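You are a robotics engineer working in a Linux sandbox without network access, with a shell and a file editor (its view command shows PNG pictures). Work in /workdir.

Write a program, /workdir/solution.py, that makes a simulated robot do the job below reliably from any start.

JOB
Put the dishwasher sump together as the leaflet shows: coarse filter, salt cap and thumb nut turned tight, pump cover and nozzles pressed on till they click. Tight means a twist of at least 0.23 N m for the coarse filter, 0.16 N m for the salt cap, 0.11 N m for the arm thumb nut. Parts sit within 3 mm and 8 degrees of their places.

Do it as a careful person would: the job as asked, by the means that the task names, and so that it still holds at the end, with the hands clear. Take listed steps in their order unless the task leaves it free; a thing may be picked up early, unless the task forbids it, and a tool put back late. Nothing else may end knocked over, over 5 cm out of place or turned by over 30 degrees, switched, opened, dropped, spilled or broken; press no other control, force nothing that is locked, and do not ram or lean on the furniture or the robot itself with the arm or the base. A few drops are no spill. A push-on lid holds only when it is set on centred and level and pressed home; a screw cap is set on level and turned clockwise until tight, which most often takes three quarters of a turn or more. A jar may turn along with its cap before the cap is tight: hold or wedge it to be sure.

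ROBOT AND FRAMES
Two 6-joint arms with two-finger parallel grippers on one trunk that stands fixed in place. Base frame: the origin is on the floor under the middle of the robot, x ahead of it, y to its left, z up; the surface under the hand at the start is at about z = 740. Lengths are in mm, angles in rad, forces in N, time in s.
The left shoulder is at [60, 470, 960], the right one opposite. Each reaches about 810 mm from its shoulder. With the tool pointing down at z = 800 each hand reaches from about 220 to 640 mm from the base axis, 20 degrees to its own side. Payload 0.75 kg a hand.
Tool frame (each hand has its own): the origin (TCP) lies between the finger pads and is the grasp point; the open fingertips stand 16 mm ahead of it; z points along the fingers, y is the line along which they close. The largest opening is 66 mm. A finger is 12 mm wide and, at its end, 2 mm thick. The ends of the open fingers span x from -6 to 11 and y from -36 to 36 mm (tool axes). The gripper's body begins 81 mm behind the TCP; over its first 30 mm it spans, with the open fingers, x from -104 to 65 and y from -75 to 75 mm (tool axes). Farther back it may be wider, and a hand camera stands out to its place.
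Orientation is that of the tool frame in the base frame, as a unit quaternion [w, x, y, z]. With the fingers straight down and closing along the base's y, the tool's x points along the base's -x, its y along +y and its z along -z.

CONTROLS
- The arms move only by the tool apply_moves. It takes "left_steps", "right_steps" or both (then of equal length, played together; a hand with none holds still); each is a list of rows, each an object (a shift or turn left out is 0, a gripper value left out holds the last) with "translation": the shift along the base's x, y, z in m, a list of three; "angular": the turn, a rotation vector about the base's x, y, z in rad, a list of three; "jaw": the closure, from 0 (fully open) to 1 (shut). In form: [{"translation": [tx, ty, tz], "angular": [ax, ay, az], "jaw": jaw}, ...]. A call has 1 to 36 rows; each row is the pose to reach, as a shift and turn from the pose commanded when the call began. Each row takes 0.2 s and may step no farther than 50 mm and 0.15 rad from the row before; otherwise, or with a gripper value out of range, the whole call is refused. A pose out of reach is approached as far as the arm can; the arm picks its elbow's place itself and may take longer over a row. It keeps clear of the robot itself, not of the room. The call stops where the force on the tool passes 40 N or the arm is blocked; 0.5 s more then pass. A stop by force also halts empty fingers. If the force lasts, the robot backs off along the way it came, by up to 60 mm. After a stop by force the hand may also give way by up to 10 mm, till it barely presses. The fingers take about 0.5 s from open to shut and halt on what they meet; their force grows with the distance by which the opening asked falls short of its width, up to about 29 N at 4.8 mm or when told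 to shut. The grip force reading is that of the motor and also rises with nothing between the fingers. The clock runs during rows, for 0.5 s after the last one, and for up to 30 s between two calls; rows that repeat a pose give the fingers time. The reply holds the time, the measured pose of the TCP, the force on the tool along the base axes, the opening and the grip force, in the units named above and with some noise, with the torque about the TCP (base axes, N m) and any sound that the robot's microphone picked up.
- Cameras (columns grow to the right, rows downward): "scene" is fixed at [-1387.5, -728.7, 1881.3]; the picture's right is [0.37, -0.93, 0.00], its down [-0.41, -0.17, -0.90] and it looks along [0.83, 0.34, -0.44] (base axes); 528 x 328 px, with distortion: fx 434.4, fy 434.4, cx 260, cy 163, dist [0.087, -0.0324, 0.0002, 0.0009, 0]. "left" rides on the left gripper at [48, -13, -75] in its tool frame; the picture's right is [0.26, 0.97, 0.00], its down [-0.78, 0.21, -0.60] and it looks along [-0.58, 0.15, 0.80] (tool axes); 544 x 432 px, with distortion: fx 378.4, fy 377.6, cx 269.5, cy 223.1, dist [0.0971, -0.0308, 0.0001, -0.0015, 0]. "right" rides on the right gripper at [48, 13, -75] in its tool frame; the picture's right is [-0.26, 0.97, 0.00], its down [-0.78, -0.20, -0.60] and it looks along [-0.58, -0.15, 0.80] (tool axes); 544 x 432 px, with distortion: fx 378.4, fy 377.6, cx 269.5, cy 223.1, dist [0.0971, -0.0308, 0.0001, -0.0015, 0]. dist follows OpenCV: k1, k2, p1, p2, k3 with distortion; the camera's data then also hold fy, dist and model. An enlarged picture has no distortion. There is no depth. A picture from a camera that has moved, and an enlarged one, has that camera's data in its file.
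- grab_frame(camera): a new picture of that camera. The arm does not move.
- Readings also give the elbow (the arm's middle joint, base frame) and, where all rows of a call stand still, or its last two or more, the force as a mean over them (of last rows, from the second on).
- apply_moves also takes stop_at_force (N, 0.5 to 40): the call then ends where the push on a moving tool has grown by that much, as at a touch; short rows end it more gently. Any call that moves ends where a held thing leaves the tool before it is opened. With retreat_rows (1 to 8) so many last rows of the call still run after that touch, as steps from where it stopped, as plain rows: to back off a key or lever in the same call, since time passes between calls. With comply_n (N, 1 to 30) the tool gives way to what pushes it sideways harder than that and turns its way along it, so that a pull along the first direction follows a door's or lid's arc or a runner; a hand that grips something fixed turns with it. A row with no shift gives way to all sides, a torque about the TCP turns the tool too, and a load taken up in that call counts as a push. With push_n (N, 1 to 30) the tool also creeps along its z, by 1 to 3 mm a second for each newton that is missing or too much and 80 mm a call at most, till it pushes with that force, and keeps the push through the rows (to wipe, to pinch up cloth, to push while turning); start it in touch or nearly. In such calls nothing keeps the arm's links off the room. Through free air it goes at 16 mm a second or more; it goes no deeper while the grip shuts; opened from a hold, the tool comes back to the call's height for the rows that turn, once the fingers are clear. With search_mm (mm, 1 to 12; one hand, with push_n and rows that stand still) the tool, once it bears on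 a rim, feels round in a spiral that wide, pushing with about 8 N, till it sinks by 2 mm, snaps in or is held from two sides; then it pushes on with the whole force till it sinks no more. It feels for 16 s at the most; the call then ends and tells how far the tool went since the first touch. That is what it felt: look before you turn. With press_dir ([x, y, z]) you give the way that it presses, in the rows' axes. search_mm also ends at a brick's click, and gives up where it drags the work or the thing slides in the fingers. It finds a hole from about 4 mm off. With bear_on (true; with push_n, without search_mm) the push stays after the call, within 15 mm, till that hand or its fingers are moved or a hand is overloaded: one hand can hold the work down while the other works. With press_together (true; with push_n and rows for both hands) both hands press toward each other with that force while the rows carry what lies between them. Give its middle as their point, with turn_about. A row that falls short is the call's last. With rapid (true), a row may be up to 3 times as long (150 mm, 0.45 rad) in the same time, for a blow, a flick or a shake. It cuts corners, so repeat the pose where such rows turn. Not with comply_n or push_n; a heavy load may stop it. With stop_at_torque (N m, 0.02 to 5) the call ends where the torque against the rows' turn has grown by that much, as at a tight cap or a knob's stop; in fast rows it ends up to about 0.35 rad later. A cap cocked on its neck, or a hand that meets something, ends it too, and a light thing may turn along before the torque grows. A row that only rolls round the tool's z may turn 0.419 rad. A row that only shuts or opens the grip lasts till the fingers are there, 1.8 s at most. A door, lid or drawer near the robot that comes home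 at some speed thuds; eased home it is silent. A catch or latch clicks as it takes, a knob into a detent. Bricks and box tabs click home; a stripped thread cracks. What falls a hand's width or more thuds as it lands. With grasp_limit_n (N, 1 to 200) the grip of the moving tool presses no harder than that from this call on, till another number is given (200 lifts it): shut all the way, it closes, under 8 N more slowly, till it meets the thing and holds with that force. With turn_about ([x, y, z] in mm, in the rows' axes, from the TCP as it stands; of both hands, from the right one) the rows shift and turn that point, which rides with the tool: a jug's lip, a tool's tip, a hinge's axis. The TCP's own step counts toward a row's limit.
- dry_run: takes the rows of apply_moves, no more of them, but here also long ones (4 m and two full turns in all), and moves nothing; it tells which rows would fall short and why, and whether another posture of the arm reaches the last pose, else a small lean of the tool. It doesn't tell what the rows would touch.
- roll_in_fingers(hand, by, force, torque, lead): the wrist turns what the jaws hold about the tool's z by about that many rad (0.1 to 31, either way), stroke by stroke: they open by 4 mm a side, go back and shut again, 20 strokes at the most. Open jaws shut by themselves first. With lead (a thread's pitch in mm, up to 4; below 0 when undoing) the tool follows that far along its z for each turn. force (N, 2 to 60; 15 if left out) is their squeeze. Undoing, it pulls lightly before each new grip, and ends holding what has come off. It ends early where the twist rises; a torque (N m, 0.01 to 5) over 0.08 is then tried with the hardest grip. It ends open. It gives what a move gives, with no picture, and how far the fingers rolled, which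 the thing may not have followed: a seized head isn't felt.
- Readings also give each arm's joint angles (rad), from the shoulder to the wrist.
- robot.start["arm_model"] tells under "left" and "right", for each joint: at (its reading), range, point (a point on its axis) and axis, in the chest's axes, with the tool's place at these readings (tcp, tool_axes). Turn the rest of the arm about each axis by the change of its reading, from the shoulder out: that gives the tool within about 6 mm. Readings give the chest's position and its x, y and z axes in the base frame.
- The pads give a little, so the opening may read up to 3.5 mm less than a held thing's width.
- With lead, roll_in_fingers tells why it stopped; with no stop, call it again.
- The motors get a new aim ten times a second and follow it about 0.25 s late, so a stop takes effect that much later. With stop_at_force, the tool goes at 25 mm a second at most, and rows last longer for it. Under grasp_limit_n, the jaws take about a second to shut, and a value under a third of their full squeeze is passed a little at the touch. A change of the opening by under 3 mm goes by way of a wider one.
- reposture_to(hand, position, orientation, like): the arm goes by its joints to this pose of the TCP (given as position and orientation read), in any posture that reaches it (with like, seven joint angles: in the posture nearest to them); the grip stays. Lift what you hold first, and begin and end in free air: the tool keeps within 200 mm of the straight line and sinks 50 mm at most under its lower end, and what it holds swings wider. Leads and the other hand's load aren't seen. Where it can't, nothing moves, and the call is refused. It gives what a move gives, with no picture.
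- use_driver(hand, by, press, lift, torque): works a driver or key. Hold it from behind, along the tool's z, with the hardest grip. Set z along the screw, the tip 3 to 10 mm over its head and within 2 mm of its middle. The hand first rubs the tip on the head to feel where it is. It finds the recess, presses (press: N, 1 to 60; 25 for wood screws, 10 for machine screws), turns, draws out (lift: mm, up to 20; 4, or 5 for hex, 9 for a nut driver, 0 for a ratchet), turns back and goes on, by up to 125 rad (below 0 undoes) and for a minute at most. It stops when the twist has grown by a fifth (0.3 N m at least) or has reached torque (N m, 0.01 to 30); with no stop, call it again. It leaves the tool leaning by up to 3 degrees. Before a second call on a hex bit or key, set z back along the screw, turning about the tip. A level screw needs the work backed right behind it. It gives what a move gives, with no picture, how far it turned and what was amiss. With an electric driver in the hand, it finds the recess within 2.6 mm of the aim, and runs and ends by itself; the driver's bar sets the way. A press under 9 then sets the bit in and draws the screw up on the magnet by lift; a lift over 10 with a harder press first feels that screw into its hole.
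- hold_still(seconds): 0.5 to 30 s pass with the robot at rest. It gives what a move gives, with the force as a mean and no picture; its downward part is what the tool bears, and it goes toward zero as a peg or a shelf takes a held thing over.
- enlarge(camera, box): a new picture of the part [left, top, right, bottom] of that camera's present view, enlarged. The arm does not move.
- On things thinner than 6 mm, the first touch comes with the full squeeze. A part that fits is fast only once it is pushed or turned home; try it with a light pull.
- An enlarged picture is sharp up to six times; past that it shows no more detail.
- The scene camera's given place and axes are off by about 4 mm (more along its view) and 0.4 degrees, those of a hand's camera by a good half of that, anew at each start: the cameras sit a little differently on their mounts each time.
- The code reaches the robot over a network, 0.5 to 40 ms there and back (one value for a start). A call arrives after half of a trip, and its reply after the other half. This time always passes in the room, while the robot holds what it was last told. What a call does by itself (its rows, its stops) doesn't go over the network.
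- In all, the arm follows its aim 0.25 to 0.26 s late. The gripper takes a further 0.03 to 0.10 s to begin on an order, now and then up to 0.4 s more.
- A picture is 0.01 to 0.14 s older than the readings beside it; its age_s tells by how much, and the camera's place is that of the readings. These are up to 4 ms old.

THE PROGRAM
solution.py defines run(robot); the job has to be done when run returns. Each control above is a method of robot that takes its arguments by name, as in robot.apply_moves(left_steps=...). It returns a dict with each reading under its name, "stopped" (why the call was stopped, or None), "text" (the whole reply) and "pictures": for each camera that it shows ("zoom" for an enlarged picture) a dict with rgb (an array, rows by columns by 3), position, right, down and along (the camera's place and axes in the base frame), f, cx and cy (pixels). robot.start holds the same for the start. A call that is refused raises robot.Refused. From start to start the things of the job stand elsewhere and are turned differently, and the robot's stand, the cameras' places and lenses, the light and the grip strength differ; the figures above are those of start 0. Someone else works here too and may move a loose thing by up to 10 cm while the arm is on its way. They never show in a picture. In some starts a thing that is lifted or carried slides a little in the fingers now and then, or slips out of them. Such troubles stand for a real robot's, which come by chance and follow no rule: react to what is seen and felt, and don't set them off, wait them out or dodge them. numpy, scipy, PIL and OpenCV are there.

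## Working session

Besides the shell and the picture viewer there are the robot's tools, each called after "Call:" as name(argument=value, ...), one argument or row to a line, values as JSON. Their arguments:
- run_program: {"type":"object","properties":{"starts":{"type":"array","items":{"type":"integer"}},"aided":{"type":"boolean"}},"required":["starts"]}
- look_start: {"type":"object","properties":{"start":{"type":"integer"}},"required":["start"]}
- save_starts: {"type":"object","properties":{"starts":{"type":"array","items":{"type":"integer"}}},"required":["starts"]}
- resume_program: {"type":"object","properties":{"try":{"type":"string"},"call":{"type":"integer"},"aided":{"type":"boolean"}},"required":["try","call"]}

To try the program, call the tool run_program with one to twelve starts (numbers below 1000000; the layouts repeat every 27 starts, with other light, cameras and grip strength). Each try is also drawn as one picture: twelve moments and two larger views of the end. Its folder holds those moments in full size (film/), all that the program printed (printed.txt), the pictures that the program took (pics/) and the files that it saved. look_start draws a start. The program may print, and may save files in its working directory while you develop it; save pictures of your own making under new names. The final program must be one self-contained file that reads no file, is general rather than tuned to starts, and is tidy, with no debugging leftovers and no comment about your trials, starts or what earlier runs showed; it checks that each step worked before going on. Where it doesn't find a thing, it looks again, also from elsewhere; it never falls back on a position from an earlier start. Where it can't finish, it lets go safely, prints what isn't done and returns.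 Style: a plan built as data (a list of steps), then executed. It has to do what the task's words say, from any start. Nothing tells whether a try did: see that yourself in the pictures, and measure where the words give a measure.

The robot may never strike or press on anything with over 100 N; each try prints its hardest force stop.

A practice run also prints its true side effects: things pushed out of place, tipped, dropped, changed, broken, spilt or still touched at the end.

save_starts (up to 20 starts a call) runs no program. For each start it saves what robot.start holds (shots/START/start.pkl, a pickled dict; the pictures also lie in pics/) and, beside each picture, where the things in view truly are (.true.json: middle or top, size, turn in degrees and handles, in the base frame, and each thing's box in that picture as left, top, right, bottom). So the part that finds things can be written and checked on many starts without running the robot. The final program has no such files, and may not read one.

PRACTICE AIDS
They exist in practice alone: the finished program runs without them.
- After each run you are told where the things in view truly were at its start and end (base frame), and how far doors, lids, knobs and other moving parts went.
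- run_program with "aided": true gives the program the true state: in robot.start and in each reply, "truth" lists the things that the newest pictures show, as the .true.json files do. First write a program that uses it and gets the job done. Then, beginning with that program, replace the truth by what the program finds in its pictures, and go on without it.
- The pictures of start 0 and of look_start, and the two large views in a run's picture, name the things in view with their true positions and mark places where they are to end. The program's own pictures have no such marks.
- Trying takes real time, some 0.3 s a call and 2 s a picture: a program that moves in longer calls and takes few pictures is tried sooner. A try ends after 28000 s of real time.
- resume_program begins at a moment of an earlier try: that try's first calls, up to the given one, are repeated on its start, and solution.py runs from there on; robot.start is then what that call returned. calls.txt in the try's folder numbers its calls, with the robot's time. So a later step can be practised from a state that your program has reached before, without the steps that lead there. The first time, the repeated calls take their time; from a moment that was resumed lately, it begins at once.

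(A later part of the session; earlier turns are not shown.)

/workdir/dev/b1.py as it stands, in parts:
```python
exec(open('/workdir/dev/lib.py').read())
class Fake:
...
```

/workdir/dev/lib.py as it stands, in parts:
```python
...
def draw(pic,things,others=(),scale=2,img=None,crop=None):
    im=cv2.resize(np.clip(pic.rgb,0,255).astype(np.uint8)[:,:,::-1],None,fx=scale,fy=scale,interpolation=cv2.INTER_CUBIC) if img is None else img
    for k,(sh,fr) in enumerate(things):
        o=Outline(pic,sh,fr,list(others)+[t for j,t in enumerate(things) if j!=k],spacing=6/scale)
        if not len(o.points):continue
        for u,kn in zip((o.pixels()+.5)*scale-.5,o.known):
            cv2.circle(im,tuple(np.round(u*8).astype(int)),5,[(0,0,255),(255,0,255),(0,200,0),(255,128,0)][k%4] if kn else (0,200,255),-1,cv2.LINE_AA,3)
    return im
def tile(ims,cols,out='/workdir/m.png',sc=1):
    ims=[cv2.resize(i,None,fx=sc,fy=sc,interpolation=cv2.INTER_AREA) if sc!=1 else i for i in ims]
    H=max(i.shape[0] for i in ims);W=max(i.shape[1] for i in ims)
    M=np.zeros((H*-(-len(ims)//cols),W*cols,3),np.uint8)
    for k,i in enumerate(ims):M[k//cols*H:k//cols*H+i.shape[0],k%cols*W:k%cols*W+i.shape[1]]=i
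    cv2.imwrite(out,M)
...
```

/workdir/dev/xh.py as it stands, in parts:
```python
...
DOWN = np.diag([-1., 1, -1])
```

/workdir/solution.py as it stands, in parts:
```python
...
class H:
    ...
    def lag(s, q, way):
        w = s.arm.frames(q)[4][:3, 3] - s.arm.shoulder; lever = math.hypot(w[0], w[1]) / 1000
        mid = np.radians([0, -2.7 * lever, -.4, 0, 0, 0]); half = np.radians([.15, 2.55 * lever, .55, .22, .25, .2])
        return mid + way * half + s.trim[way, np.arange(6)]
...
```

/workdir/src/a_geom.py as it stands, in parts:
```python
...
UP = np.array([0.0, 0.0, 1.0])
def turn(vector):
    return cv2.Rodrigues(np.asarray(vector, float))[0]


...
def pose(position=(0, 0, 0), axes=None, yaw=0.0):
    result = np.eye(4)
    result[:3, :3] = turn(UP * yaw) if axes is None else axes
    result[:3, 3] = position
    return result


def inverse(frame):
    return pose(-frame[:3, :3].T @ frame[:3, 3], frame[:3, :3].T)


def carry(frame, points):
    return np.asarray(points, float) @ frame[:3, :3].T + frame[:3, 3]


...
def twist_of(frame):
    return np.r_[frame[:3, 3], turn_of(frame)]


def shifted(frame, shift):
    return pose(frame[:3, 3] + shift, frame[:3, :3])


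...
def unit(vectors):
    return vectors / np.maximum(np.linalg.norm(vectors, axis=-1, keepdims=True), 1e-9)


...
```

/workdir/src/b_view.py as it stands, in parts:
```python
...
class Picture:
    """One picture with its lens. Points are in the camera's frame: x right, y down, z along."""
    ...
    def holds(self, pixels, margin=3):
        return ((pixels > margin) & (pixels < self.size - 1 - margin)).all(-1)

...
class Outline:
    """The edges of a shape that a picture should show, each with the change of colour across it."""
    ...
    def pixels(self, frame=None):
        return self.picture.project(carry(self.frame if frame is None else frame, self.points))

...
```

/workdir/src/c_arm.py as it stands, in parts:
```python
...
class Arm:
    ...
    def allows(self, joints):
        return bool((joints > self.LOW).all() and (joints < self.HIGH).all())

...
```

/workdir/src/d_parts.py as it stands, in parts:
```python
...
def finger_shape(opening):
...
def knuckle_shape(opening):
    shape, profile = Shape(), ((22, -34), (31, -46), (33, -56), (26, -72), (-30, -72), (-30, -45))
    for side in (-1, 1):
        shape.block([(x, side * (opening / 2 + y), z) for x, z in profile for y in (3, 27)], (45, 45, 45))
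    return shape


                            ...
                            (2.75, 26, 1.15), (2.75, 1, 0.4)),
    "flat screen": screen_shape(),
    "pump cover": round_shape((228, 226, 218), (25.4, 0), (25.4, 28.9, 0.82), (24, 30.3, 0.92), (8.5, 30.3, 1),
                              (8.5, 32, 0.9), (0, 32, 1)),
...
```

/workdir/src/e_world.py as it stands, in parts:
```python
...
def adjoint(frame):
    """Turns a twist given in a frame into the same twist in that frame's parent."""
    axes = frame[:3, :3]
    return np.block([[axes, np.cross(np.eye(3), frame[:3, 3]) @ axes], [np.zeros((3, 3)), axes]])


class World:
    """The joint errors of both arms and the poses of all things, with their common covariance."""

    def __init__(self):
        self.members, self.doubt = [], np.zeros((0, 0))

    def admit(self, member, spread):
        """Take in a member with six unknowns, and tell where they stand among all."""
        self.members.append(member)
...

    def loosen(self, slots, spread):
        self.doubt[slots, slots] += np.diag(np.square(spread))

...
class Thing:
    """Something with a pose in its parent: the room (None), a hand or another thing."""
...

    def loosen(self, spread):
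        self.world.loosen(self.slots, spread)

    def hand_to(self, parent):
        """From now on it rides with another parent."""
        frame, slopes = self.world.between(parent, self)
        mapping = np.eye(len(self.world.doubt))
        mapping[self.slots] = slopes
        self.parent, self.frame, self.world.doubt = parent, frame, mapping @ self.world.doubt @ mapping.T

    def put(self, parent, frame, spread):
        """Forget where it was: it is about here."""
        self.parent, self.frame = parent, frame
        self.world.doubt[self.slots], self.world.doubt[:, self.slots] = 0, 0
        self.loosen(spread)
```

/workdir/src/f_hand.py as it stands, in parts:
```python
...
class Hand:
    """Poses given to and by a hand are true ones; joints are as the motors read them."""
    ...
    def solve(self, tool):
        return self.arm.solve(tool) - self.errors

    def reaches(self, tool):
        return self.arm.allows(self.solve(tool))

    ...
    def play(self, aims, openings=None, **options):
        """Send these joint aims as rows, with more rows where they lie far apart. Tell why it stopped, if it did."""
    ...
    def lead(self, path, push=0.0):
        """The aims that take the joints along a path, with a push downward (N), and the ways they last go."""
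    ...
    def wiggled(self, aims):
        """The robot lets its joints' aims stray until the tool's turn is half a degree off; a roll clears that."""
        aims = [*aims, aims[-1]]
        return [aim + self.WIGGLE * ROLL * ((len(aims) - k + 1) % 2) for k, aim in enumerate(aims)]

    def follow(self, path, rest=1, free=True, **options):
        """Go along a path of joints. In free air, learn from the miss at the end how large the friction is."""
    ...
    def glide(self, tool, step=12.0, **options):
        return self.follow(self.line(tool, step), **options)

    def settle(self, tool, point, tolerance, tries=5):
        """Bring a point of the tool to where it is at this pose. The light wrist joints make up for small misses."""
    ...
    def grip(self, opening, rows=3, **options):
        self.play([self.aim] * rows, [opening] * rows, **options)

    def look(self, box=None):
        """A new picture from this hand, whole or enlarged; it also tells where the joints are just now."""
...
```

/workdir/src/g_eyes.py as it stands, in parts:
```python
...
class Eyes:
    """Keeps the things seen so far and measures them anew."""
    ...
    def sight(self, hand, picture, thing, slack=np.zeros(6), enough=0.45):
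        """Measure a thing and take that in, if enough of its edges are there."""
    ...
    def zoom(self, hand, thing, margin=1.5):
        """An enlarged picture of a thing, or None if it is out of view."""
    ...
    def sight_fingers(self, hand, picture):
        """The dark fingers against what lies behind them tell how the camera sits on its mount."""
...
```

```bash
cd /workdir; cat > src/h_room.py <<'E'

# ---------------------------------------------------------------- where there is room for a hand

def box_points(xs, ys, zs, spacing=13.0):
    return np.array(list(itertools.product(*[np.linspace(low, high, int((high - low) / spacing) + 2)
                                             for low, high in (xs, ys, zs)])))


def hand_points(side, opening):
    """Points all over a hand (tool frame), and what share of a margin each needs."""
    points, aside = [], -13 if side == "left" else 13
    for share in (0, 0.06, 0.14, 0.25, 0.4, 0.6, 0.8, 1):
        for x, y, sign in itertools.product((-2.5 - 19.5 * share, 3.4, 9 + 12 * share), (5.5 * share, 2.3 + 25 * share), (-1, 1)):
            points.append((x, sign * (opening / 2 + y), 16 - 58 * share))
    for sign in (-1, 1):
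        points.extend(box_points((-28, 32), (opening / 2 + 3, opening / 2 + 28), (-62, -50), 16) * (1, sign, 1))
    points = np.vstack([points, box_points((-25, 25), (-75, 75), (-94, -81)),
                        box_points((30, 66), (aside - 20, aside + 20), (-95, -70), 19),
                        box_points((-104, -25), (-23, 23), (-125, -90), 18),
                        box_points((-35, 35), (-45, 45), (-190, -110), 31)])
    return points, np.clip(0.15 + (16 - points[:, 2]) / 90, 0, 1)


class Room:
    """A map of the heights over the table, grown by a number of margins."""

    CELL, CORNER, SIZE = 2.0, np.array([100.0, -640.0]), (420, 640)
    MARGINS = np.array([0.0, 2, 4, 6, 10, 14, 20])

    def __init__(self, fixed, things):
        heights = fixed.copy()
        for thing in things:
            points = carry(thing.pose(), thing.shape.relief)
            np.maximum.at(heights, self.cells(points), points[:, 2].astype(np.float32))
        self.grown = np.array([cv2.dilate(heights, self.disc(margin)) + margin / 2 for margin in self.MARGINS])

    @classmethod
    def disc(cls, radius):
        steps = np.arange(-int(radius / cls.CELL), int(radius / cls.CELL) + 1) * cls.CELL
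        return (np.hypot(steps, steps[:, None]) <= radius + 0.5).astype(np.uint8)

    @classmethod
    def cells(cls, points):
        index = np.round((points[..., :2] - cls.CORNER) / cls.CELL).astype(int)
        return index[..., 0].clip(0, cls.SIZE[0] - 1), index[..., 1].clip(0, cls.SIZE[1] - 1)

    def clearance(self, points, shares=1.0):
        """The margin (mm, up to 20) that all these points keep; below 0 where they are inside something."""
        over = points[:, 2] - self.grown[(slice(None), *self.cells(points))]
        margins = np.where(over[0] > 0, self.MARGINS[(over > 0).sum(0) - 1] + 1, np.maximum(over[0], -20))
        return min(20.0, np.where(margins > 0, margins / shares, margins).min())

    def hand_clearance(self, hand, joints, cloud, lift=0.0):
        """The margin of a hand's points and of its forearm."""
        frames = hand.arm.frames(joints + hand.errors)
        forearm = np.linspace(frames[2][:3, 3], frames[5][:3, 3], 14)[:, None] + unit(
            np.array([(0, 0, -1.0), (1, 0, -0.6), (-1, 0, -0.6), (0, 1, -0.6), (0, -1, -0.6)])) * 42
        return min(self.clearance(carry(frames[-1], cloud[0]) + lift * UP, cloud[1]), self.clearance(forearm.reshape(-1, 3)))
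E
cat > src/i_work.py <<'E'

# ---------------------------------------------------------------- taking and carrying

class Trouble(Exception):
    """A step did not work."""


@dataclass(frozen=True)
class Grip:
    """Where the fingers take a part."""

    width: float                # of the part between them
    tips: float                 # height of the fingertips over its foot
    at: tuple = (0, 0)
    ways: tuple = None          # the directions in the part toward which the tool may lean; any if None

    def tool(self, way, tilt):
        """The tool's pose in the part when it leans that way by that much."""
        tip = 3.4 + 3 * min(tilt / 0.45, 1)
        axes = turn(UP * way) @ turn((0, -tilt, 0)) @ DOWN
        return pose((*self.at, self.tips + (8.4 - tip) * math.sin(tilt)), axes) @ pose((-tip, 0, -15.65))

    @property
    def opening(self):
        return min(FULL_OPENING, self.width + 12)


TILTS = np.radians([0, 6, 12, 18, 24, 30, 35, 40, 45, 50, 55])
WAYS = np.radians(np.arange(-180, 180, 10))


class Cell:
    """The robot at its table."""

    def __init__(self, robot):
        self.robot, self.world = robot, World()
        self.eyes = Eyes(self.world)
        self.hands = [Hand(robot, self.world, side) for side in ("left", "right")]
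        self.fixed = np.full(Room.SIZE, TABLE - 1, np.float32)

    def room(self, *without):
        held = [hand.held for hand in self.hands]
        return Room(self.fixed, [thing for thing in self.eyes.things if thing not in (*without, *held)])

    @staticmethod
    def cloud(hand):
        """The points of a hand and of what it holds."""
        points, shares = hand_points(hand.side, max(hand.width, hand.opening))
        if hand.held:
            load = carry(hand.held.frame, hand.held.shape.skeleton)
            points, shares = np.vstack([points, load]), np.r_[shares, np.ones(len(load))]
        return points, np.maximum(shares, 0.7)

    @staticmethod
    def raised(hand, joints, height):
        """The joints for the same tool at that height, drawn toward the shoulder where it doesn't reach."""
        tool = hand.arm.tool(joints + hand.errors)
        inward = unit((hand.arm.shoulder - tool[:3, 3]) * (1, 1, 0))
        for back in range(0, 200, 3):
            lifted = hand.solve(shifted(tool, max(0, height - tool[2, 3]) * UP + back * inward))
            if hand.arm.allows(lifted) or not back and height <= tool[2, 3]:
                return lifted
        return joints

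    def travel(self, hand, tool, rest=3):
        """Go up as far as needed, over, and down to a pose."""
        room, cloud, goal = self.room(), self.cloud(hand), hand.solve(tool)
        if not np.isfinite(goal).all():
            raise Trouble("out of reach")
        heights = hand.pose()[2, 3], tool[2, 3]
        for level in np.arange(min(heights), max(*heights, 1000) + 20, 15):
            first, last = self.raised(hand, hand.joints, level), self.raised(hand, goal, level)
            over = np.linspace(first, last, int(max(abs(last - first) / (0.03, 0.04, 0.05, 0.1, 0.1, 0.15))) + 2)
            if all(room.hand_clearance(hand, joints, cloud) >= 15 for joints in over):
                break
        up = [self.raised(hand, hand.joints, height) for height in np.arange(level, heights[0] + 1, -28)[::-1]]
        down = [self.raised(hand, goal, height) for height in np.arange(level, heights[1] + 1, -28)]
        stopped = hand.follow([*up, *down[:1], goal][:len(up) + 1] + down[1:] + [goal] * bool(down), rest)
        trace("travel", hand=hand, level=level, tool=tool)
        if stopped:
            raise Trouble(f"the {hand.side} arm was stopped on its way: {stopped}")

    def park(self, hand):
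        tool = pose((330, math.copysign(420, hand.arm.shoulder[1]), 1080), DOWN)
        if math.dist(hand.pose()[:3, 3], tool[:3, 3]) > 30:
            self.travel(hand, tool, rest=0)

    def rate(self, hand, room, tool, cloud, hover):
        """How well a hand can come down to a pose from that much higher: its margin less some costs, or None."""
        joints = hand.solve(tool)
        if not (hand.arm.allows(joints) and hand.reaches(shifted(tool, hover * UP))):
            return None
        margin = room.hand_clearance(hand, joints, cloud, lift=2.0)
        return min(margin, 14) - 3 * max(0, 5 - margin) - 1.2 * abs(joints[5]) - 6 * max(0, 0.7 - joints[2]) - 2 * abs(joints[3])

    def best_way(self, hand, room, grip, frame, tilt, ways, hover):
        """The best rating of a grip on a part at this pose, and its way."""
        cloud = hand_points(hand.side, grip.opening)
        ratings = [(self.rate(hand, room, frame @ grip.tool(way, tilt), cloud, hover), way) for way in ways]
        return max((rating for rating in ratings if rating[0] is not None), default=(-math.inf, 0.0))
E
cat > dev/dbg.py <<'E'

import pickle, time as _time
_T0 = _time.time(); _PICS = []
def _draw(pic, things, scale=1.5):
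    im = cv2.resize(np.clip(pic.rgb, 0, 255).astype(np.uint8)[:, :, ::-1], None, fx=scale, fy=scale, interpolation=cv2.INTER_CUBIC)
    for k, (sh, fr) in enumerate(things):
        o = Outline(pic, sh, fr, [t for j, t in enumerate(things) if j != k], spacing=4)
        if len(o.points):
            for u in (o.pixels() + .5) * scale - .5: cv2.circle(im, tuple(np.round(u * 8).astype(int)), 5, (0, 0, 255) if k else (255, 0, 255), -1, cv2.LINE_AA, 3)
    return im
_LOG = []
def say(*a):
    line = ' '.join(np.array2string(x, precision=2, suppress_small=True, max_line_width=300) if isinstance(x, np.ndarray) else f'{x:.2f}' if isinstance(x, float) else str(x) for x in a)
    _LOG.append(f'[{len(_REC.log) - 1}] ' + line)
def deg(t): return np.asarray(t) * [1, 1, 1, 57.3, 57.3, 57.3]
def trace(tag, **k):
    if tag == 'sight':
        fit, hand, thing = k['fit'], k['hand'], k['thing']
        say('sight', hand.side, thing.name, k['seen'], fit.share, fit.count, 'f', int(k['picture'].focal[0]), deg(twist_of(thing.frame)))
        _REC.log[-1][2].setdefault('fits', []).append((thing.name, fit.frame, inverse(hand.camera.frame), hand.width))
    elif tag == 'fingers': say('fingers', k['hand'].side, k['fit'].share)
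    elif tag == 'travel': say('travel', k['hand'].side, k['level'], 'miss', k['hand'].pose()[:3, 3] - k['tool'][:3, 3])
    else: say(tag, *[y for n, x in k.items() for y in (n, x.side if isinstance(x, Hand) else x.name if isinstance(x, Thing) else x)])
class Recorder:
    def __init__(s, robot):
        global _REC
        s._r, s.start, s.Refused, s.log = robot, robot.start, robot.Refused, [('start', {}, robot.start)]; _REC = s
    def __getattr__(s, name):
        if name.startswith('__'): raise AttributeError(name)
        def call(**kw):
            out = getattr(s._r, name)(**kw); s.log.append((name, kw, dict(out)))
            for key in ('sound', 'sounds', 'heard'):
                if out.get(key): say('SOUND', out[key])
            if out.get('stopped'): say('STOPPED', out['stopped'])
            return out
        return call
    def save(s):
        for n, k, o in s.log:
            for p in o.get('pictures', {}).values():
                if n != 'start': p['jpg'] = cv2.imencode('.png', np.asarray(p.pop('rgb')))[1]
        pickle.dump(s.log, open('log.pkl', 'wb')); open('trace.txt', 'w').write('\n'.join(_LOG) + '\n')
TRUE_NAMES = {'dishwasher sump': 'sump', 'sump seal': 'seal', 'pump impeller': 'impeller', 'arm thumb nut': 'thumb nut'}
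def from_truth(cell, truth):
    for t in truth:
        name = TRUE_NAMES.get(t['name'], t['name']); c = np.array([*t['centre'][:2], t['foot_top_z'][0] - 740])
        if name in SHAPES:
            if not any(x.name == name and ('nozzle' not in name or math.dist(x.frame[:3, 3], c) < 20) for x in cell.eyes.things):
                cell.eyes.things.append(Thing(cell.world, name, cell.eyes.table, pose(c, yaw=math.radians(t['yaw'])), [4, 4, 0.05, 0.001, 0.001, 0.03]))
        else:
            g = np.mgrid[-.5:.5:60j, -.5:.5:60j, :1].reshape(3, -1).T * t['size']; p = carry(pose(c, yaw=math.radians(t['yaw'])), g)
            np.maximum.at(cell.fixed, Room.cells(p), np.float32(t['foot_top_z'][1]))
E
grep -n "microphone\|sound\|click" -r runs/013_start0/calls.txt | head; python3 - <<'E'
import pickle
L=pickle.load(open('/workdir/runs/013_start0/log.pkl','rb'))
print(L[5][2].keys()); print(L[5][2]['text'])
for n,k,o in L:
    if o.get('stopped'):print(o['text'])
E
```

```text
dict_keys(['stopped', 'text', 'time', 'left_position', 'left_orientation', 'left_wrist_force', 'left_ft_torque', 'left_width', 'left_finger_force', 'left_joint angles', 'left_elbow', 'right_position', 'right_orientation', 'right_wrist_force', 'right_ft_torque', 'right_width', 'right_finger_force', 'right_joint angles', 'right_elbow', "left joints allow a turn about the tool's z of", "right joints allow a turn about the tool's z of", 'chest position', 'chest axes', 'truth', 'pictures', 'aims', 'tag'])
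time: 7.0
left_position: [482.9, 169.1, 927.4]
left_orientation: [0.002, 0.003, 1.0, -0.001]
left_wrist_force: [0.6, -0.6, 2.2]
left_ft_torque: [0.11, 0.08, -0.04]
left_width: 66.0
left_finger_force: 0.0
left_joint angles: [0.62, 0.613, 0.0, 1.107, -0.002, 1.417, 0.613]
left_elbow: [240.0, 342.1, 1171.1]
right_position: [482.5, -168.0, 928.4]
right_orientation: [0.003, 0.002, 1.0, 0.003]
right_wrist_force: [-6.1, -4.6, 0.2]
right_ft_torque: [0.1, -0.08, -0.05]
right_width: 66.0
right_finger_force: 0.1
right_joint angles: [0.62, 0.613, 0.0, 1.103, 0.002, 1.421, 0.623]
right_elbow: [240.0, -340.9, 1171.1]
left joints allow a turn about the tool's z of: [3.665, -2.443]
right joints allow a turn about the tool's z of: [2.443, -3.665]
chest position: [-0.0, 0.0, 959.9]
chest axes: [[1.0, 0.0, 0.0], [0.0, 1.0, 0.0], [0.0, 0.0, 1.0]]
time: 126.5
left_position: [468.5, 135.2, 806.2]
left_orientation: [0.008, 0.018, 1.0, -0.009]
left_wrist_force: [1.5, 0.1, 1.4]
left_ft_torque: [0.14, 0.11, -0.03]
left_width: 0.0
left_finger_force: 0.0
left_joint angles: [0.684, 0.773, 0.0, 1.236, 0.007, 1.11, 0.644]
left_elbow: [255.1, 311.0, 1133.2]
right_position: [331.0, -421.0, 1078.6]
right_orientation: [-0.001, -0.001, 1.0, -0.001]
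right_wrist_force: [2.4, 1.0, 1.8]
right_ft_torque: [-0.11, 0.13, 0.0]
right_width: 66.0
right_finger_force: 0.0
right_joint angles: [0.182, -0.274, 0.0, 1.799, -0.002, 1.62, 0.178]
right_elbow: [37.0, -474.0, 1265.0]
left joints allow a turn about the tool's z of: [3.665, -2.269]
chest position: [-0.0, -0.1, 960.1]
chest axes: [[1.0, -0.0001, 0.0], [0.0001, 1.0, 0.0001], [0.0, -0.0001, 1.0]]
stops so far: 1, the hardest at 40 N
stopped in row 3 (left hand): the force on the tool passed its limit at 40 N (the readings are from after the stop); the commanded pose is now the measured one
```

```bash
cd /workdir; python3 - <<'E'
s=open('src/i_work.py').read()
s=s.replace("hand.follow([*up, *down[:1], goal][:len(up) + 1] + down[1:] + [goal] * bool(down), rest)","hand.follow([*up, *down, goal], rest)")
open('src/i_work.py','w').write(s)
s=open('src/e_world.py').read()
s=s.replace('''    def loosen(self, slots, spread):
        self.doubt[slots, slots] += np.diag(np.square(spread))''','''    def loosen(self, slots, spread, about=np.eye(4)):
        self.doubt[slots, slots] += covariance(spread, about)''')
s=s.replace('''class World:''','''def covariance(spread, about):
    """The covariance of twists that spread so far along and round the axes of a frame."""
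    return adjoint(about) @ np.diag(np.square(spread)) @ adjoint(about).T


class World:''')
s=s.replace('''    def loosen(self, spread):
        self.world.loosen(self.slots, spread)''','''    def loosen(self, spread, about=np.eye(4)):
        self.world.loosen(self.slots, spread, about)''')
s=s.replace("def put(self, parent, frame, spread):","def put(self, parent, frame, spread, about=np.eye(4)):").replace("        self.loosen(spread)\n","        self.loosen(spread, about)\n")
open('src/e_world.py','w').write(s)
s=open('dev/dbg.py').read()
s=s.replace('''            for key in ('sound', 'sounds', 'heard'):
                if out.get(key): say('SOUND', out[key])
''','''            if 'left_width' in out:
                for line in out['text'].split('\\n'):
                    if not line.startswith(('time', 'left_', 'right_', 'left joints', 'right joints', 'chest', 'stops so', 'stopped in')): say('TEXT', line)
''')
open('dev/dbg.py','w').write(s)
E
cat > dev/y1.py <<'E'

def aim_camera(hand, target, azimuth, pitch, distance, roll=0.0):
    axes = turn(UP * azimuth) @ turn((0, -pitch, 0)) @ DOWN @ turn(UP * roll)
    cam = pose(axes=axes) @ hand.camera.frame
    ray = cam[:3, :3] @ unit(np.array([0, -0.25, 1.0]))
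    return pose(np.array(target) - distance * ray - cam[:3, 3], axes)

def calibrate(c, sump):
    for hand in c.hands:
        c.eyes.sight_fingers(hand, hand.whole)
    for hand in c.hands[::-1]:
        c.park(c.hands[hand is c.hands[0]])
        tgt = carry(sump.pose(), (0, 0, 50)); az = math.atan2(tgt[1] - hand.arm.shoulder[1], tgt[0] - 60)
        for da, pitch, dist, roll in ((0, 0, 340, 0), (0.9, 0, 290, 0), (-0.9, 0, 290, 0), (0, .5, 260, 0), (0.5, .2, 220, 0)):
            tool = aim_camera(hand, tgt, az + da, pitch, dist, roll)
            if not hand.reaches(tool): say('skip'); continue
            c.travel(hand, tool); p = hand.look(); from_truth(c, c.robot.log[-1][2]['truth'])
            c.eyes.sight(hand, p, sump)
        say(hand.side, np.degrees(hand.errors))

def choose(c, thing, grip, seat, hands=None):
    room, best = c.room(thing), (-math.inf,)
    for hand in hands or c.hands:
        for tilt in TILTS:
            if grip.ways is None:
                (a, wa), (b, wb) = c.best_way(hand, room, grip, thing.pose(), tilt, WAYS, 30), c.best_way(hand, room, grip, seat, tilt, WAYS, 45)
                options = [(a + b, wa, wb)]
            else:
                options = [(c.best_way(hand, room, grip, thing.pose(), tilt, [w], 30)[0] + c.best_way(hand, room, grip, seat, tilt, [w], 45)[0], w, w) for w in grip.ways]
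            for v, wa, wb in options:
                if v - 15 * tilt > best[0]: best = (v - 15 * tilt, hand, tilt, wa, wb)
    say('choose', thing.name, best[0], best[1].side, np.degrees(best[2:]))
    return best[1:]

def status(hand, tag, goal=None):
    f = hand.held.pose() if hand.held else hand.pose()
    say(tag, 'at', deg(twist_of(inverse(goal) @ f))[:5] if goal is not None else f[:3, 3], 'lag', np.degrees(hand.aim - hand.joints), 'F', hand.force, 'T', hand.torque, 'w', hand.width, hand.reply[hand.side + '_finger_force'])

def truth_of(c, thing):
    for t in c.robot.log[-1][2].get('truth', []):
        if TRUE_NAMES.get(t['name'], t['name']) == thing.name: say('  truth', t['centre'], t['foot_top_z'], t['yaw'], t['tilt'], 'mine', thing.pose()[:3, 3])

def pick(c, hand, thing, grip, way, tilt):
    c.park(c.hands[hand is c.hands[0]])
    hand.opening = grip.opening
    tool = thing.pose() @ grip.tool(way, tilt)
    c.travel(hand, shifted(tool, -35 * tool[:3, 2] + 25 * UP))
    c.eyes.sight(hand, c.eyes.zoom(hand, thing, 1.8), thing, np.array([2, 2, 0, 0, 0, .02])); truth_of(c, thing)
    tool = thing.pose() @ grip.tool(way, tilt)
    hand.glide(shifted(tool, UP * 22)); hand.glide(tool, 6)
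    say('miss', hand.pose()[:3, 3] - tool[:3, 3])
    if np.linalg.norm(hand.pose()[:3, 3] - tool[:3, 3]) > 0.8: hand.glide(tool); say('miss', hand.pose()[:3, 3] - tool[:3, 3])
    hand.grip(0.0, 4); status(hand, 'shut')
    contact = pose((*grip.at, grip.tips + 2), yaw=way)
    frame = inverse(hand.pose()) @ thing.pose()
    frame[1, 3] -= (frame @ contact)[1, 3]
    thing.put(hand, frame, [1.0, 0.15, 0.7, 0.008, 0.02, 0.005], contact); hand.held = thing
    hand.glide(shifted(hand.pose(), 30 * UP), 8); status(hand, 'lifted')
    say('before', deg(twist_of(thing.frame)))
    c.eyes.sight(hand, c.eyes.zoom(hand, thing, 1.25), thing); truth_of(c, thing)

def insert(c, hand, grip, parent, seat, entry, deep, yaw):
    thing = hand.held; sump = c.eyes.sump
    goal = lambda h: parent.pose() @ seat @ pose((0, 0, h), yaw=yaw)
    tool = lambda h: goal(h) @ inverse(thing.frame)
    c.travel(hand, tool(entry + 30))
    c.eyes.sight(hand, hand.look(), sump, np.array([.2, .2, 0, 0, 0, .001])); truth_of(c, thing)
    c.eyes.sight(hand, c.eyes.zoom(hand, thing, 1.25), thing, np.array([.1, .1, .1, .002, .002, 0]))
    hand.glide(tool(entry + 12), 6); status(hand, 'hover', goal(0))
    hand.glide(tool(entry + 4), 4); status(hand, 'hover', goal(0))
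    ok = hand.settle(tool(entry + 3), thing.frame[:3, 3], 0.25); status(hand, f'settled {ok}', goal(0))
    c.eyes.sight(hand, hand.look(), sump)
    h = entry + 3; base = goal(0)
    first = hand.pose(); aims, ways = hand.lead([hand.solve(shifted(first, -3 * UP))]); lag = hand.lag(hand.joints, ways); off = hand.joints - hand.solve(tool(h))
    off[1:3] = 0
    while h > -deep:
        h -= 3 if h > entry - 6 or h < 6 else 6
        if hand.play(hand.wiggled([hand.solve(tool(h)) + off + lag]) + [hand.solve(tool(h)) + off + lag]): status(hand, 'stop', base); break
        status(hand, f'down {h:.0f}', base)
        if (inverse(base) @ thing.pose())[2, 3] - h > deep + 1: break

def release(c, hand, grip, parent):
    thing = hand.held
    hand.play([hand.joints + hand.lag(hand.joints, np.zeros(6, int))] * 2)
    hand.grip(min(66, grip.width + 8), 3); thing.hand_to(parent); thing.loosen([.7, .7, 1.5, .02, .02, .02]); hand.held = None
    hand.glide(shifted(hand.pose(), 45 * UP), 10)
    c.eyes.sight(hand, hand.look(), thing); truth_of(c, thing)

def run(robot):
    r = Recorder(robot)
    try:
        c = Cell(r); from_truth(c, robot.start['truth'])
        get = lambda n: [t for t in c.eyes.things if t.name == n][0]
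        sump = c.eyes.sump = get('sump'); calibrate(c, sump)
        for name, grip, seat, entry, deep in (
                ('seal', Grip(61, -1), pose((*FILTER_NECK, DECK + 1.5)), 9, 3),
                ('impeller', Grip(12.6, 14), pose((*PUMP_WELL, DECK)), 15.4, 5),
                ('flat screen', Grip(8, 7, (10, 42), (0, math.pi)), pose((-68, 0, 51.2)), 6.6, 5),
                ('pump cover', Grip(50.8, 12), pose((*PUMP_WELL, DECK)), 10, 18)):
            thing = get(name); hand, tilt, wa, wb = choose(c, thing, grip, sump.pose() @ seat)
            pick(c, hand, thing, grip, wa, tilt)
            insert(c, hand, grip, sump, seat, entry, deep, wb - wa)
            release(c, hand, grip, sump)
    except Exception:
        import traceback; say(traceback.format_exc()); print(traceback.format_exc())
    r.save()
E
cat > mk.sh <<'E'
#!/bin/bash
cd /workdir; cat src/[a-w]_*.py dev/dbg.py "$@" > solution.py; python3 -c "import ast;ast.parse(open('solution.py').read())"
E
chmod +x mk.sh; ./mk.sh dev/y1.py
```

```text
(no output)
```

Call:
run_program(
  starts=[0],
  aided=true,
)

```text
start 0: the program ran to its end; ended at 96 s after 66 calls; force stops 0; side effects: none; picture: runs/014_start0/film.png
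truly, at the start (base frame, mm): dishwasher sump middle [525.0, 35.0, 798.0], turned -90.0 degrees; sump seal middle [321.0, 192.0, 751.0], turned -115.0 degrees; flat screen middle [595.0, 259.0, 750.0], turned -91.0 degrees; fine filter middle [408.0, 163.0, 769.0], turned 172.0 degrees; pump impeller middle [658.0, -44.0, 753.0], turned -141.0 degrees; bearing ring middle [403.0, -176.0, 744.0], turned 133.0 degrees; spray arm middle [322.0, -31.0, 750.0], turned -83.0 degrees; coarse filter middle [630.0, -207.0, 773.0], turned 179.0 degrees; pump cover middle [494.0, -223.0, 756.0], turned 18.0 degrees; salt cap middle [483.0, -139.0, 750.0], turned 168.0 degrees; arm thumb nut middle [403.0, -37.0, 749.0], turned -76.0 degrees; blue nozzle middle [347.0, 291.0, 747.0], turned -119.0 degrees; orange nozzle middle [414.0, -228.0, 749.0], turned -119.0 degrees; blue nozzle middle [409.0, -93.0, 747.0], turned -109.0 degrees; seal rest middle [321.0, 192.0, 744.0], turned -115.0 degrees; yellow baby bottle middle [400.0, -305.0, 796.0], turned -90.0 degrees
truly, at the end (base frame, mm): dishwasher sump middle [525.0, 35.0, 798.0], turned -90.0 degrees; sump seal middle [517.0, 103.0, 788.0], turned -109.0 degrees; flat screen middle [595.0, 259.0, 750.0], turned -91.0 degrees; fine filter middle [408.0, 163.0, 769.0], turned 172.0 degrees; pump impeller middle [481.0, 25.0, 799.0], turned 170.0 degrees; bearing ring middle [403.0, -176.0, 744.0], turned 133.0 degrees; spray arm middle [322.0, -31.0, 750.0], turned -83.0 degrees; coarse filter middle [630.0, -207.0, 773.0], turned 179.0 degrees; pump cover middle [494.0, -223.0, 756.0], turned 18.0 degrees; salt cap middle [483.0, -139.0, 750.0], turned 168.0 degrees; arm thumb nut middle [403.0, -37.0, 749.0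], turned -76.0 degrees; seal rest middle [321.0, 193.0, 744.0], turned -115.0 degrees; outlet pipe middle [310.0, 405.0, 777.0], turned -90.0 degrees; dip tube middle [395.0, 447.0, 774.0], turned -90.0 degrees; sump leaflet middle [795.0, 109.0, 873.0], turned -89.0 degrees; green baby bottle middle [485.0, -305.0, 796.0], turned -90.0 degrees
Traceback (most recent call last):
  File "solution.py", line 1135, in run
    pick(c, hand, thing, grip, wa, tilt)
    ~~~~^^^^^^^^^^^^^^^^^^^^^^^^^^^^^^^^
  File "solution.py", line 1078, in pick
    c.park(c.hands[hand is c.hands[0]])
    ~~~~~~^^^^^^^^^^^^^^^^^^^^^^^^^^^^^
  File "solution.py", line 968, in park
    self.travel(hand, tool, rest=0)
    ~~~~~~~~~~~^^^^^^^^^^^^^^^^^^^^
  File "solution.py", line 960, in travel
    stopped = hand.follow([*up, *down, goal], rest)
  File "solution.py", line 702, in follow
    stopped = self.play(aims + aims[-1:] * rest, **options)
  File "solution.py", line 676, in play
    self.note(self.robot.apply_moves(**{self.side + "_steps": steps}, **options))
              ~~~~~~~~~~~~~~~~~~~~~~^^^^^^^^^^^^^^^^^^^^^^^^^^^^^^^^^^^^^^^^^^^^
  File "solution.py", line 1013, in call
    out = getattr(s._r, name)(**kw); s.log.append((name, kw, dict(out)))
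Refused: row 2 steps farther than a row can; nothing moved
```

```bash
cd /workdir; cut -c1-210 runs/014_start0/trace.txt | head -90
```

```text
[2] fingers left 0.99
[2] fingers right 0.95
[3] travel left 979.44 miss [-1.    0.2   1.02]
[3] skip
[3] skip
[3] skip
[4] travel right 907.95 miss [-0.41 -0.44  0.2 ]
[5] sight right sump True 0.85 855 f 378 [527.88  35.74   0.    -0.01   0.   -89.48]
[5] skip
[5] right [ 1.48 -0.21  0.13 -2.66 -2.25 -2.25]
[6] travel right 913.35 miss [ 1.4   1.07 -0.66]
[6] skip
[6] skip
[6] skip
[7] travel left 912.82 miss [-0.35 -0.75  0.98]
[8] sight left sump True 0.79 841 f 378 [526.61  36.86   0.    -0.01   0.   -89.57]
[9] travel left 910.97 miss [-1.06  0.18 -1.38]
[10] sight left sump True 0.69 737 f 378 [525.08  38.29  -0.    -0.02  -0.01 -89.77]
[10] left [ 0.43 -0.16  0.29  0.04  0.37 -0.2 ]
[10] choose seal 27.73 left [ 0. 70. 50.]
[11] travel left 823.59 miss [-1.14 -0.01 -0.35]
[12] sight left seal True 1.00 375 f 578 [ 320.78  193.11    9.     -0.      0.   -115.01]
[12]   truth [321.0, 192.0, 751.0] [749.0, 753.0] -115.00 0 mine [320.78 193.11 748.93]
[14] miss [-0.26 -0.09 -0.66]
[15] shut at [323.49 190.68 762.7 ] lag [ 0.02 -0.37  0.07 -0.11 -0.06  0.22] F [ 0.8 -1.2  3.7] T [0.11 0.28 0.05] w 59.40 28.80
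[16] lifted at [321.41 191.58 779.24] lag [ 0.09 -1.97 -0.49  0.09 -0.03 -0.5 ] F [-1.1  1.5 -4.2] T [-0.09 -0.13 -0.04] w 59.40 28.60
[16] before [   3.63   -0.     13.77 -103.32  147.31    0.09]
[17] sight left seal True 1.00 490 f 547 [   3.35    0.03   13.58  103.13 -147.04    0.45]
[17]   truth [322.0, 191.0, 781.0] [779.0, 784.0] -115.00 1 mine [322.07 191.21 779.39]
[18] travel left 822.98 miss [-0.53  0.56 -0.94]
[19] sight left sump True 0.68 496 f 378 [525.09  38.02  -0.    -0.03  -0.02 -89.89]
[19]   truth [516.0, 104.0, 828.0] [826.0, 830.0] -110.00 0 mine [516.52 106.35 826.48]
[20] sight left seal True 0.95 490 f 547 [   3.4     0.04   13.57  103.06 -146.94    0.47]
[21] hover at [-2.1  -2.5  16.8  -0.78  0.35] lag [ 0.1  -0.58 -0.19 -0.13 -0.42 -0.19] F [-8.4  6.3  1.6] T [ 0.02  0.08 -0.01] w 59.40 29.10
[22] hover at [-0.92 -1.92  9.83 -0.44  0.25] lag [-0.09 -0.54 -0.52 -0.14 -0.06 -0.29] F [-6.5  5.7  1.3] T [-0.02 -0.01 -0.02] w 59.40 29.20
[24] settled True at [ 0.04 -0.04 11.95  0.02  0.03] lag [ 0.01 -1.63 -0.17  0.03 -0.19 -0.13] F [-8.8  7.3 -0.8] T [-0.22 -0.15 -0.01] w 59.40 28.90
[25] sight left sump True 0.65 488 f 378 [525.14  37.97  -0.    -0.03  -0.02 -89.9 ]
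[26] down 9 at [-0.29 -0.32  7.25 -0.17  0.17] lag [ 0.   -0.79 -0.02 -0.09 -0.29 -0.17] F [-13.8  10.7   0.3] T [-0.21 -0.12 -0.01] w 59.40 29.10
[27] down 6 at [-0.26 -0.4   3.62 -0.08  0.14] lag [ 0.01 -0.67 -0.39 -0.09  0.05 -0.39] F [ 4.7 -3.9  2.1] T [0.18 0.2  0.01] w 59.40 29.10
[28] down 3 at [-0.29 -0.15  0.58  0.07  0.09] lag [-0.   -0.54 -0.66 -0.1   0.34 -0.28] F [ 9.  -8.4  6.9] T [ 0.32  0.14 -0.02] w 59.40 28.70
[29] down 0 at [-0.23  0.1   0.62 -0.13  0.16] lag [-0.01 -0.74  0.33 -0.1  -0.66 -0.16] F [0.4 0.3 7.8] T [0.35 0.08 0.09] w 59.40 28.80
[30] down -3 at [0.07 0.61 0.51 0.24 0.14] lag [ 0.04 -0.22 -0.13 -0.2  -0.35  0.31] F [ 7.2 -6.3 11.8] T [0.6  0.18 0.16] w 59.40 28.90
[34] sight left seal True 1.00 116 f 378 [-67.85  -7.29  47.43   1.76  -0.46 -19.62]
[34]   truth [517.0, 103.0, 788.0] [786.0, 790.0] -109.00 0 mine [517.72 105.83 787.3 ]
[34] choose impeller -46.43 right [  50. -180.   80.]
[35] travel left 858.02 miss [2.77 0.02 1.73]
[36] travel right 817.90 miss [-1.29  0.03 -1.36]
[37] sight right impeller True 0.75 158 f 763 [ 660.53  -35.04    0.      0.02    0.03 -141.01]
[37]   truth [658.0, -44.0, 753.0] [740.0, 766.0] -141.00 0 mine [660.53 -35.04 739.82]
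[39] miss [2.72 1.01 9.19]
[40] miss [ 3.21 -0.03  9.56]
[41] shut at [657.44 -39.79 780.23] lag [ 0.28  0.55 -0.05 -0.64  0.37 -0.08] F [10.6  5.5 11. ] T [-0.54  1.16  0.14] w 11.40 29.20
[42] lifted at [659.45 -36.86 768.33] lag [ 0.   -3.05 -0.75 -0.81  0.42  1.02] F [ 6.3  4.  -5.4] T [ 0.09 -0.19 -0.04] w 11.40 28.90
[42] before [  28.07   -0.17   29.59 -162.16    1.15   77.43]
[43] sight right impeller True 0.47 396 f 822 [  29.23   -0.31   28.   -160.69    1.17   80.3 ]
[43]   truth [657.0, -46.0, 782.0] [768.0, 796.0] -140.00 2 mine [658.35 -38.07 768.38]
[44] travel right 943.73 miss [-0.8   0.8  -4.15]
[45] sight right sump True 0.73 290 f 378 [526.23  38.92  -0.01  -0.05  -0.05 -89.71]
[45]   truth [479.0, 25.0, 841.0] [827.0, 855.0] 170.00 2 mine [480.63  28.16 827.36]
[46] sight right impeller True 0.55 405 f 809 [  29.17   -0.46   26.77 -160.62    1.48   79.57]
[47] hover at [ 1.25  1.44 22.08  0.42 -0.62] lag [-0.17 -0.61  0.18 -0.6  -0.17  0.26] F [-2.3 -5.3  2.2] T [0.05 0.08 0.  ] w 11.40 28.50
[48] hover at [ 1.38  0.57 16.37 -0.02 -0.56] lag [ 0.19 -0.56  0.1  -0.59 -0.09 -0.03] F [3.2 5.9 1.6] T [-0.1   0.11 -0.24] w 11.40 29.00
[53] settled False at [ 1.14 -0.8  17.01 -0.3  -0.3 ] lag [-0.03 -1.74 -0.33 -0.42  0.   -0.1 ] F [-5.1 -9.7 -0.2] T [0.2  0.02 0.12] w 11.40 28.50
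[54] sight right sump True 0.72 408 f 378 [526.06  38.66  -0.01  -0.05  -0.05 -89.71]
[55] down 15 at [ 1.41 -0.67 15.32 -0.48 -0.57] lag [-0.02 -0.48 -0.17 -0.33 -0.17 -0.08] F [-1.5 -1.6  2.3] T [-0.12  0.02 -0.15] w 11.40 29.30
[56] down 12 at [ 1.29 -0.24 12.28 -0.64 -0.56] lag [ 0.01 -0.3  -0.55 -0.25 -0.04 -0.44] F [1.3 1.6 2.5] T [-0.17 -0.02 -0.18] w 11.40 29.00
[57] down 9 at [ 1.13 -0.02  9.58 -0.87 -0.62] lag [ 0.04 -0.26 -0.55 -0.34 -0.11 -0.7 ] F [2.8 4.1 2.4] T [-0.1   0.03 -0.23] w 11.40 29.00
[58] down 3 at [ 0.72  0.16  3.09 -0.66 -0.47] lag [ 0.04 -0.32 -0.6  -0.13 -0.05 -0.6 ] F [ -7.9 -13.9   3.1] T [-0.04 -0.01 -0.13] w 11.40 29.00
[59] down 0 at [ 0.86 -0.31 -0.2  -0.47 -0.57] lag [ 0.05 -0.44 -0.36 -0.29 -0.02 -0.13] F [ -8.6 -17.7   4. ] T [0.21 0.06 0.17] w 11.40 28.80
[60] down -3 at [ 0.49 -0.61 -0.2  -0.73 -0.45] lag [ 0.05 -0.12 -0.48 -0.21 -0.06 -0.29] F [0.4 2.3 5.2] T [-0.12  0.15 -0.25] w 11.40 28.90
[61] down -6 at [ 0.17 -0.62 -0.32 -0.83 -0.27] lag [ 0.03  0.15 -0.57 -0.09 -0.21 -0.34] F [-6.1 -9.9  5.7] T [-0.03  0.01 -0.09] w 11.40 29.10
[65] sight right impeller False 0.00 0 f 378 [   9.35  -45.09   45.62   -1.1     0.26 -100.52]
[65]   truth [481.0, 25.0, 799.0] [786.0, 812.0] 170.00 0 mine [481.01  29.12 785.48]
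[65] choose flat screen -94.78 left [30.  0.  0.]
[65] Traceback (most recent call last):
  File "solution.py", line 1135, in run
    pick(c, hand, thing, grip, wa, tilt)
    ~~~~^^^^^^^^^^^^^^^^^^^^^^^^^^^^^^^^
  File "solution.py", line 1078, in pick
    c.park(c.hands[hand is c.hands[0]])
    ~~~~~~^^^^^^^^^^^^^^^^^^^^^^^^^^^^^
  File "solution.py", line 968, in park
    self.travel(hand, tool, rest=0)
    ~~~~~~~~~~~^^^^^^^^^^^^^^^^^^^^
  File "solution.py", line 960, in travel
    stopped = hand.follow([*up, *down, goal], rest)
  File "solution.py", line 702, in follow
    stopped = self.play(aims + aims[-1:] * rest, **options)
  File "solution.py", line 676, in play
    self.note(self.robot.apply_moves(**{self.side + "_steps": steps}, **options))
```

```bash
cd /workdir; cat >> dev/lib.py <<'E'
def load(run):
    run=sorted(glob.glob(f'/workdir/runs/{run}*'))[0] if not os.path.isdir(run) else run
    L=pickle.load(open(run+'/log.pkl','rb'))
    for n,k,o in L:
        for p in o.get('pictures',{}).values():
            if 'jpg' in p:p['rgb']=cv2.imdecode(p['jpg'],1)
    return L
E
cat > dev/v.py <<'E'
# v.py run idx... [-n no overlay] [-sX scale] [-cN cols]
exec(open('/workdir/dev/lib.py').read())
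a=sys.argv[1:];L=load(a[0]);idx=[int(x) for x in a[1:] if x[0]!='-'];sc=float(([x[2:] for x in a if x.startswith('-s')]+[1])[0]);cols=int(([x[2:] for x in a if x.startswith('-c')]+[3])[0])
ims=[]
for i in idx:
    o=L[i][2];d=list(o['pictures'].values())[0];p=Picture(d);im=cv2.resize(np.ascontiguousarray(np.asarray(d['rgb'])[:,:,::-1]),None,fx=sc,fy=sc,interpolation=cv2.INTER_CUBIC if sc>=1 else cv2.INTER_AREA)
    if '-n' not in a:
        for name,F,own,w in o.get('fits',[]):
            im=draw(p,[(SHAPES[name],F)],[(finger_shape(w),own),(knuckle_shape(w),own)],scale=sc,img=im)
    cv2.putText(im,str(i),(4,16),0,.55,(0,255,255),2);ims.append(im)
tile(ims,min(cols,len(ims)))
E
python3 dev/v.py 014 12 17 19 25 37 43 45 54 65
```

```text
(no output)
```

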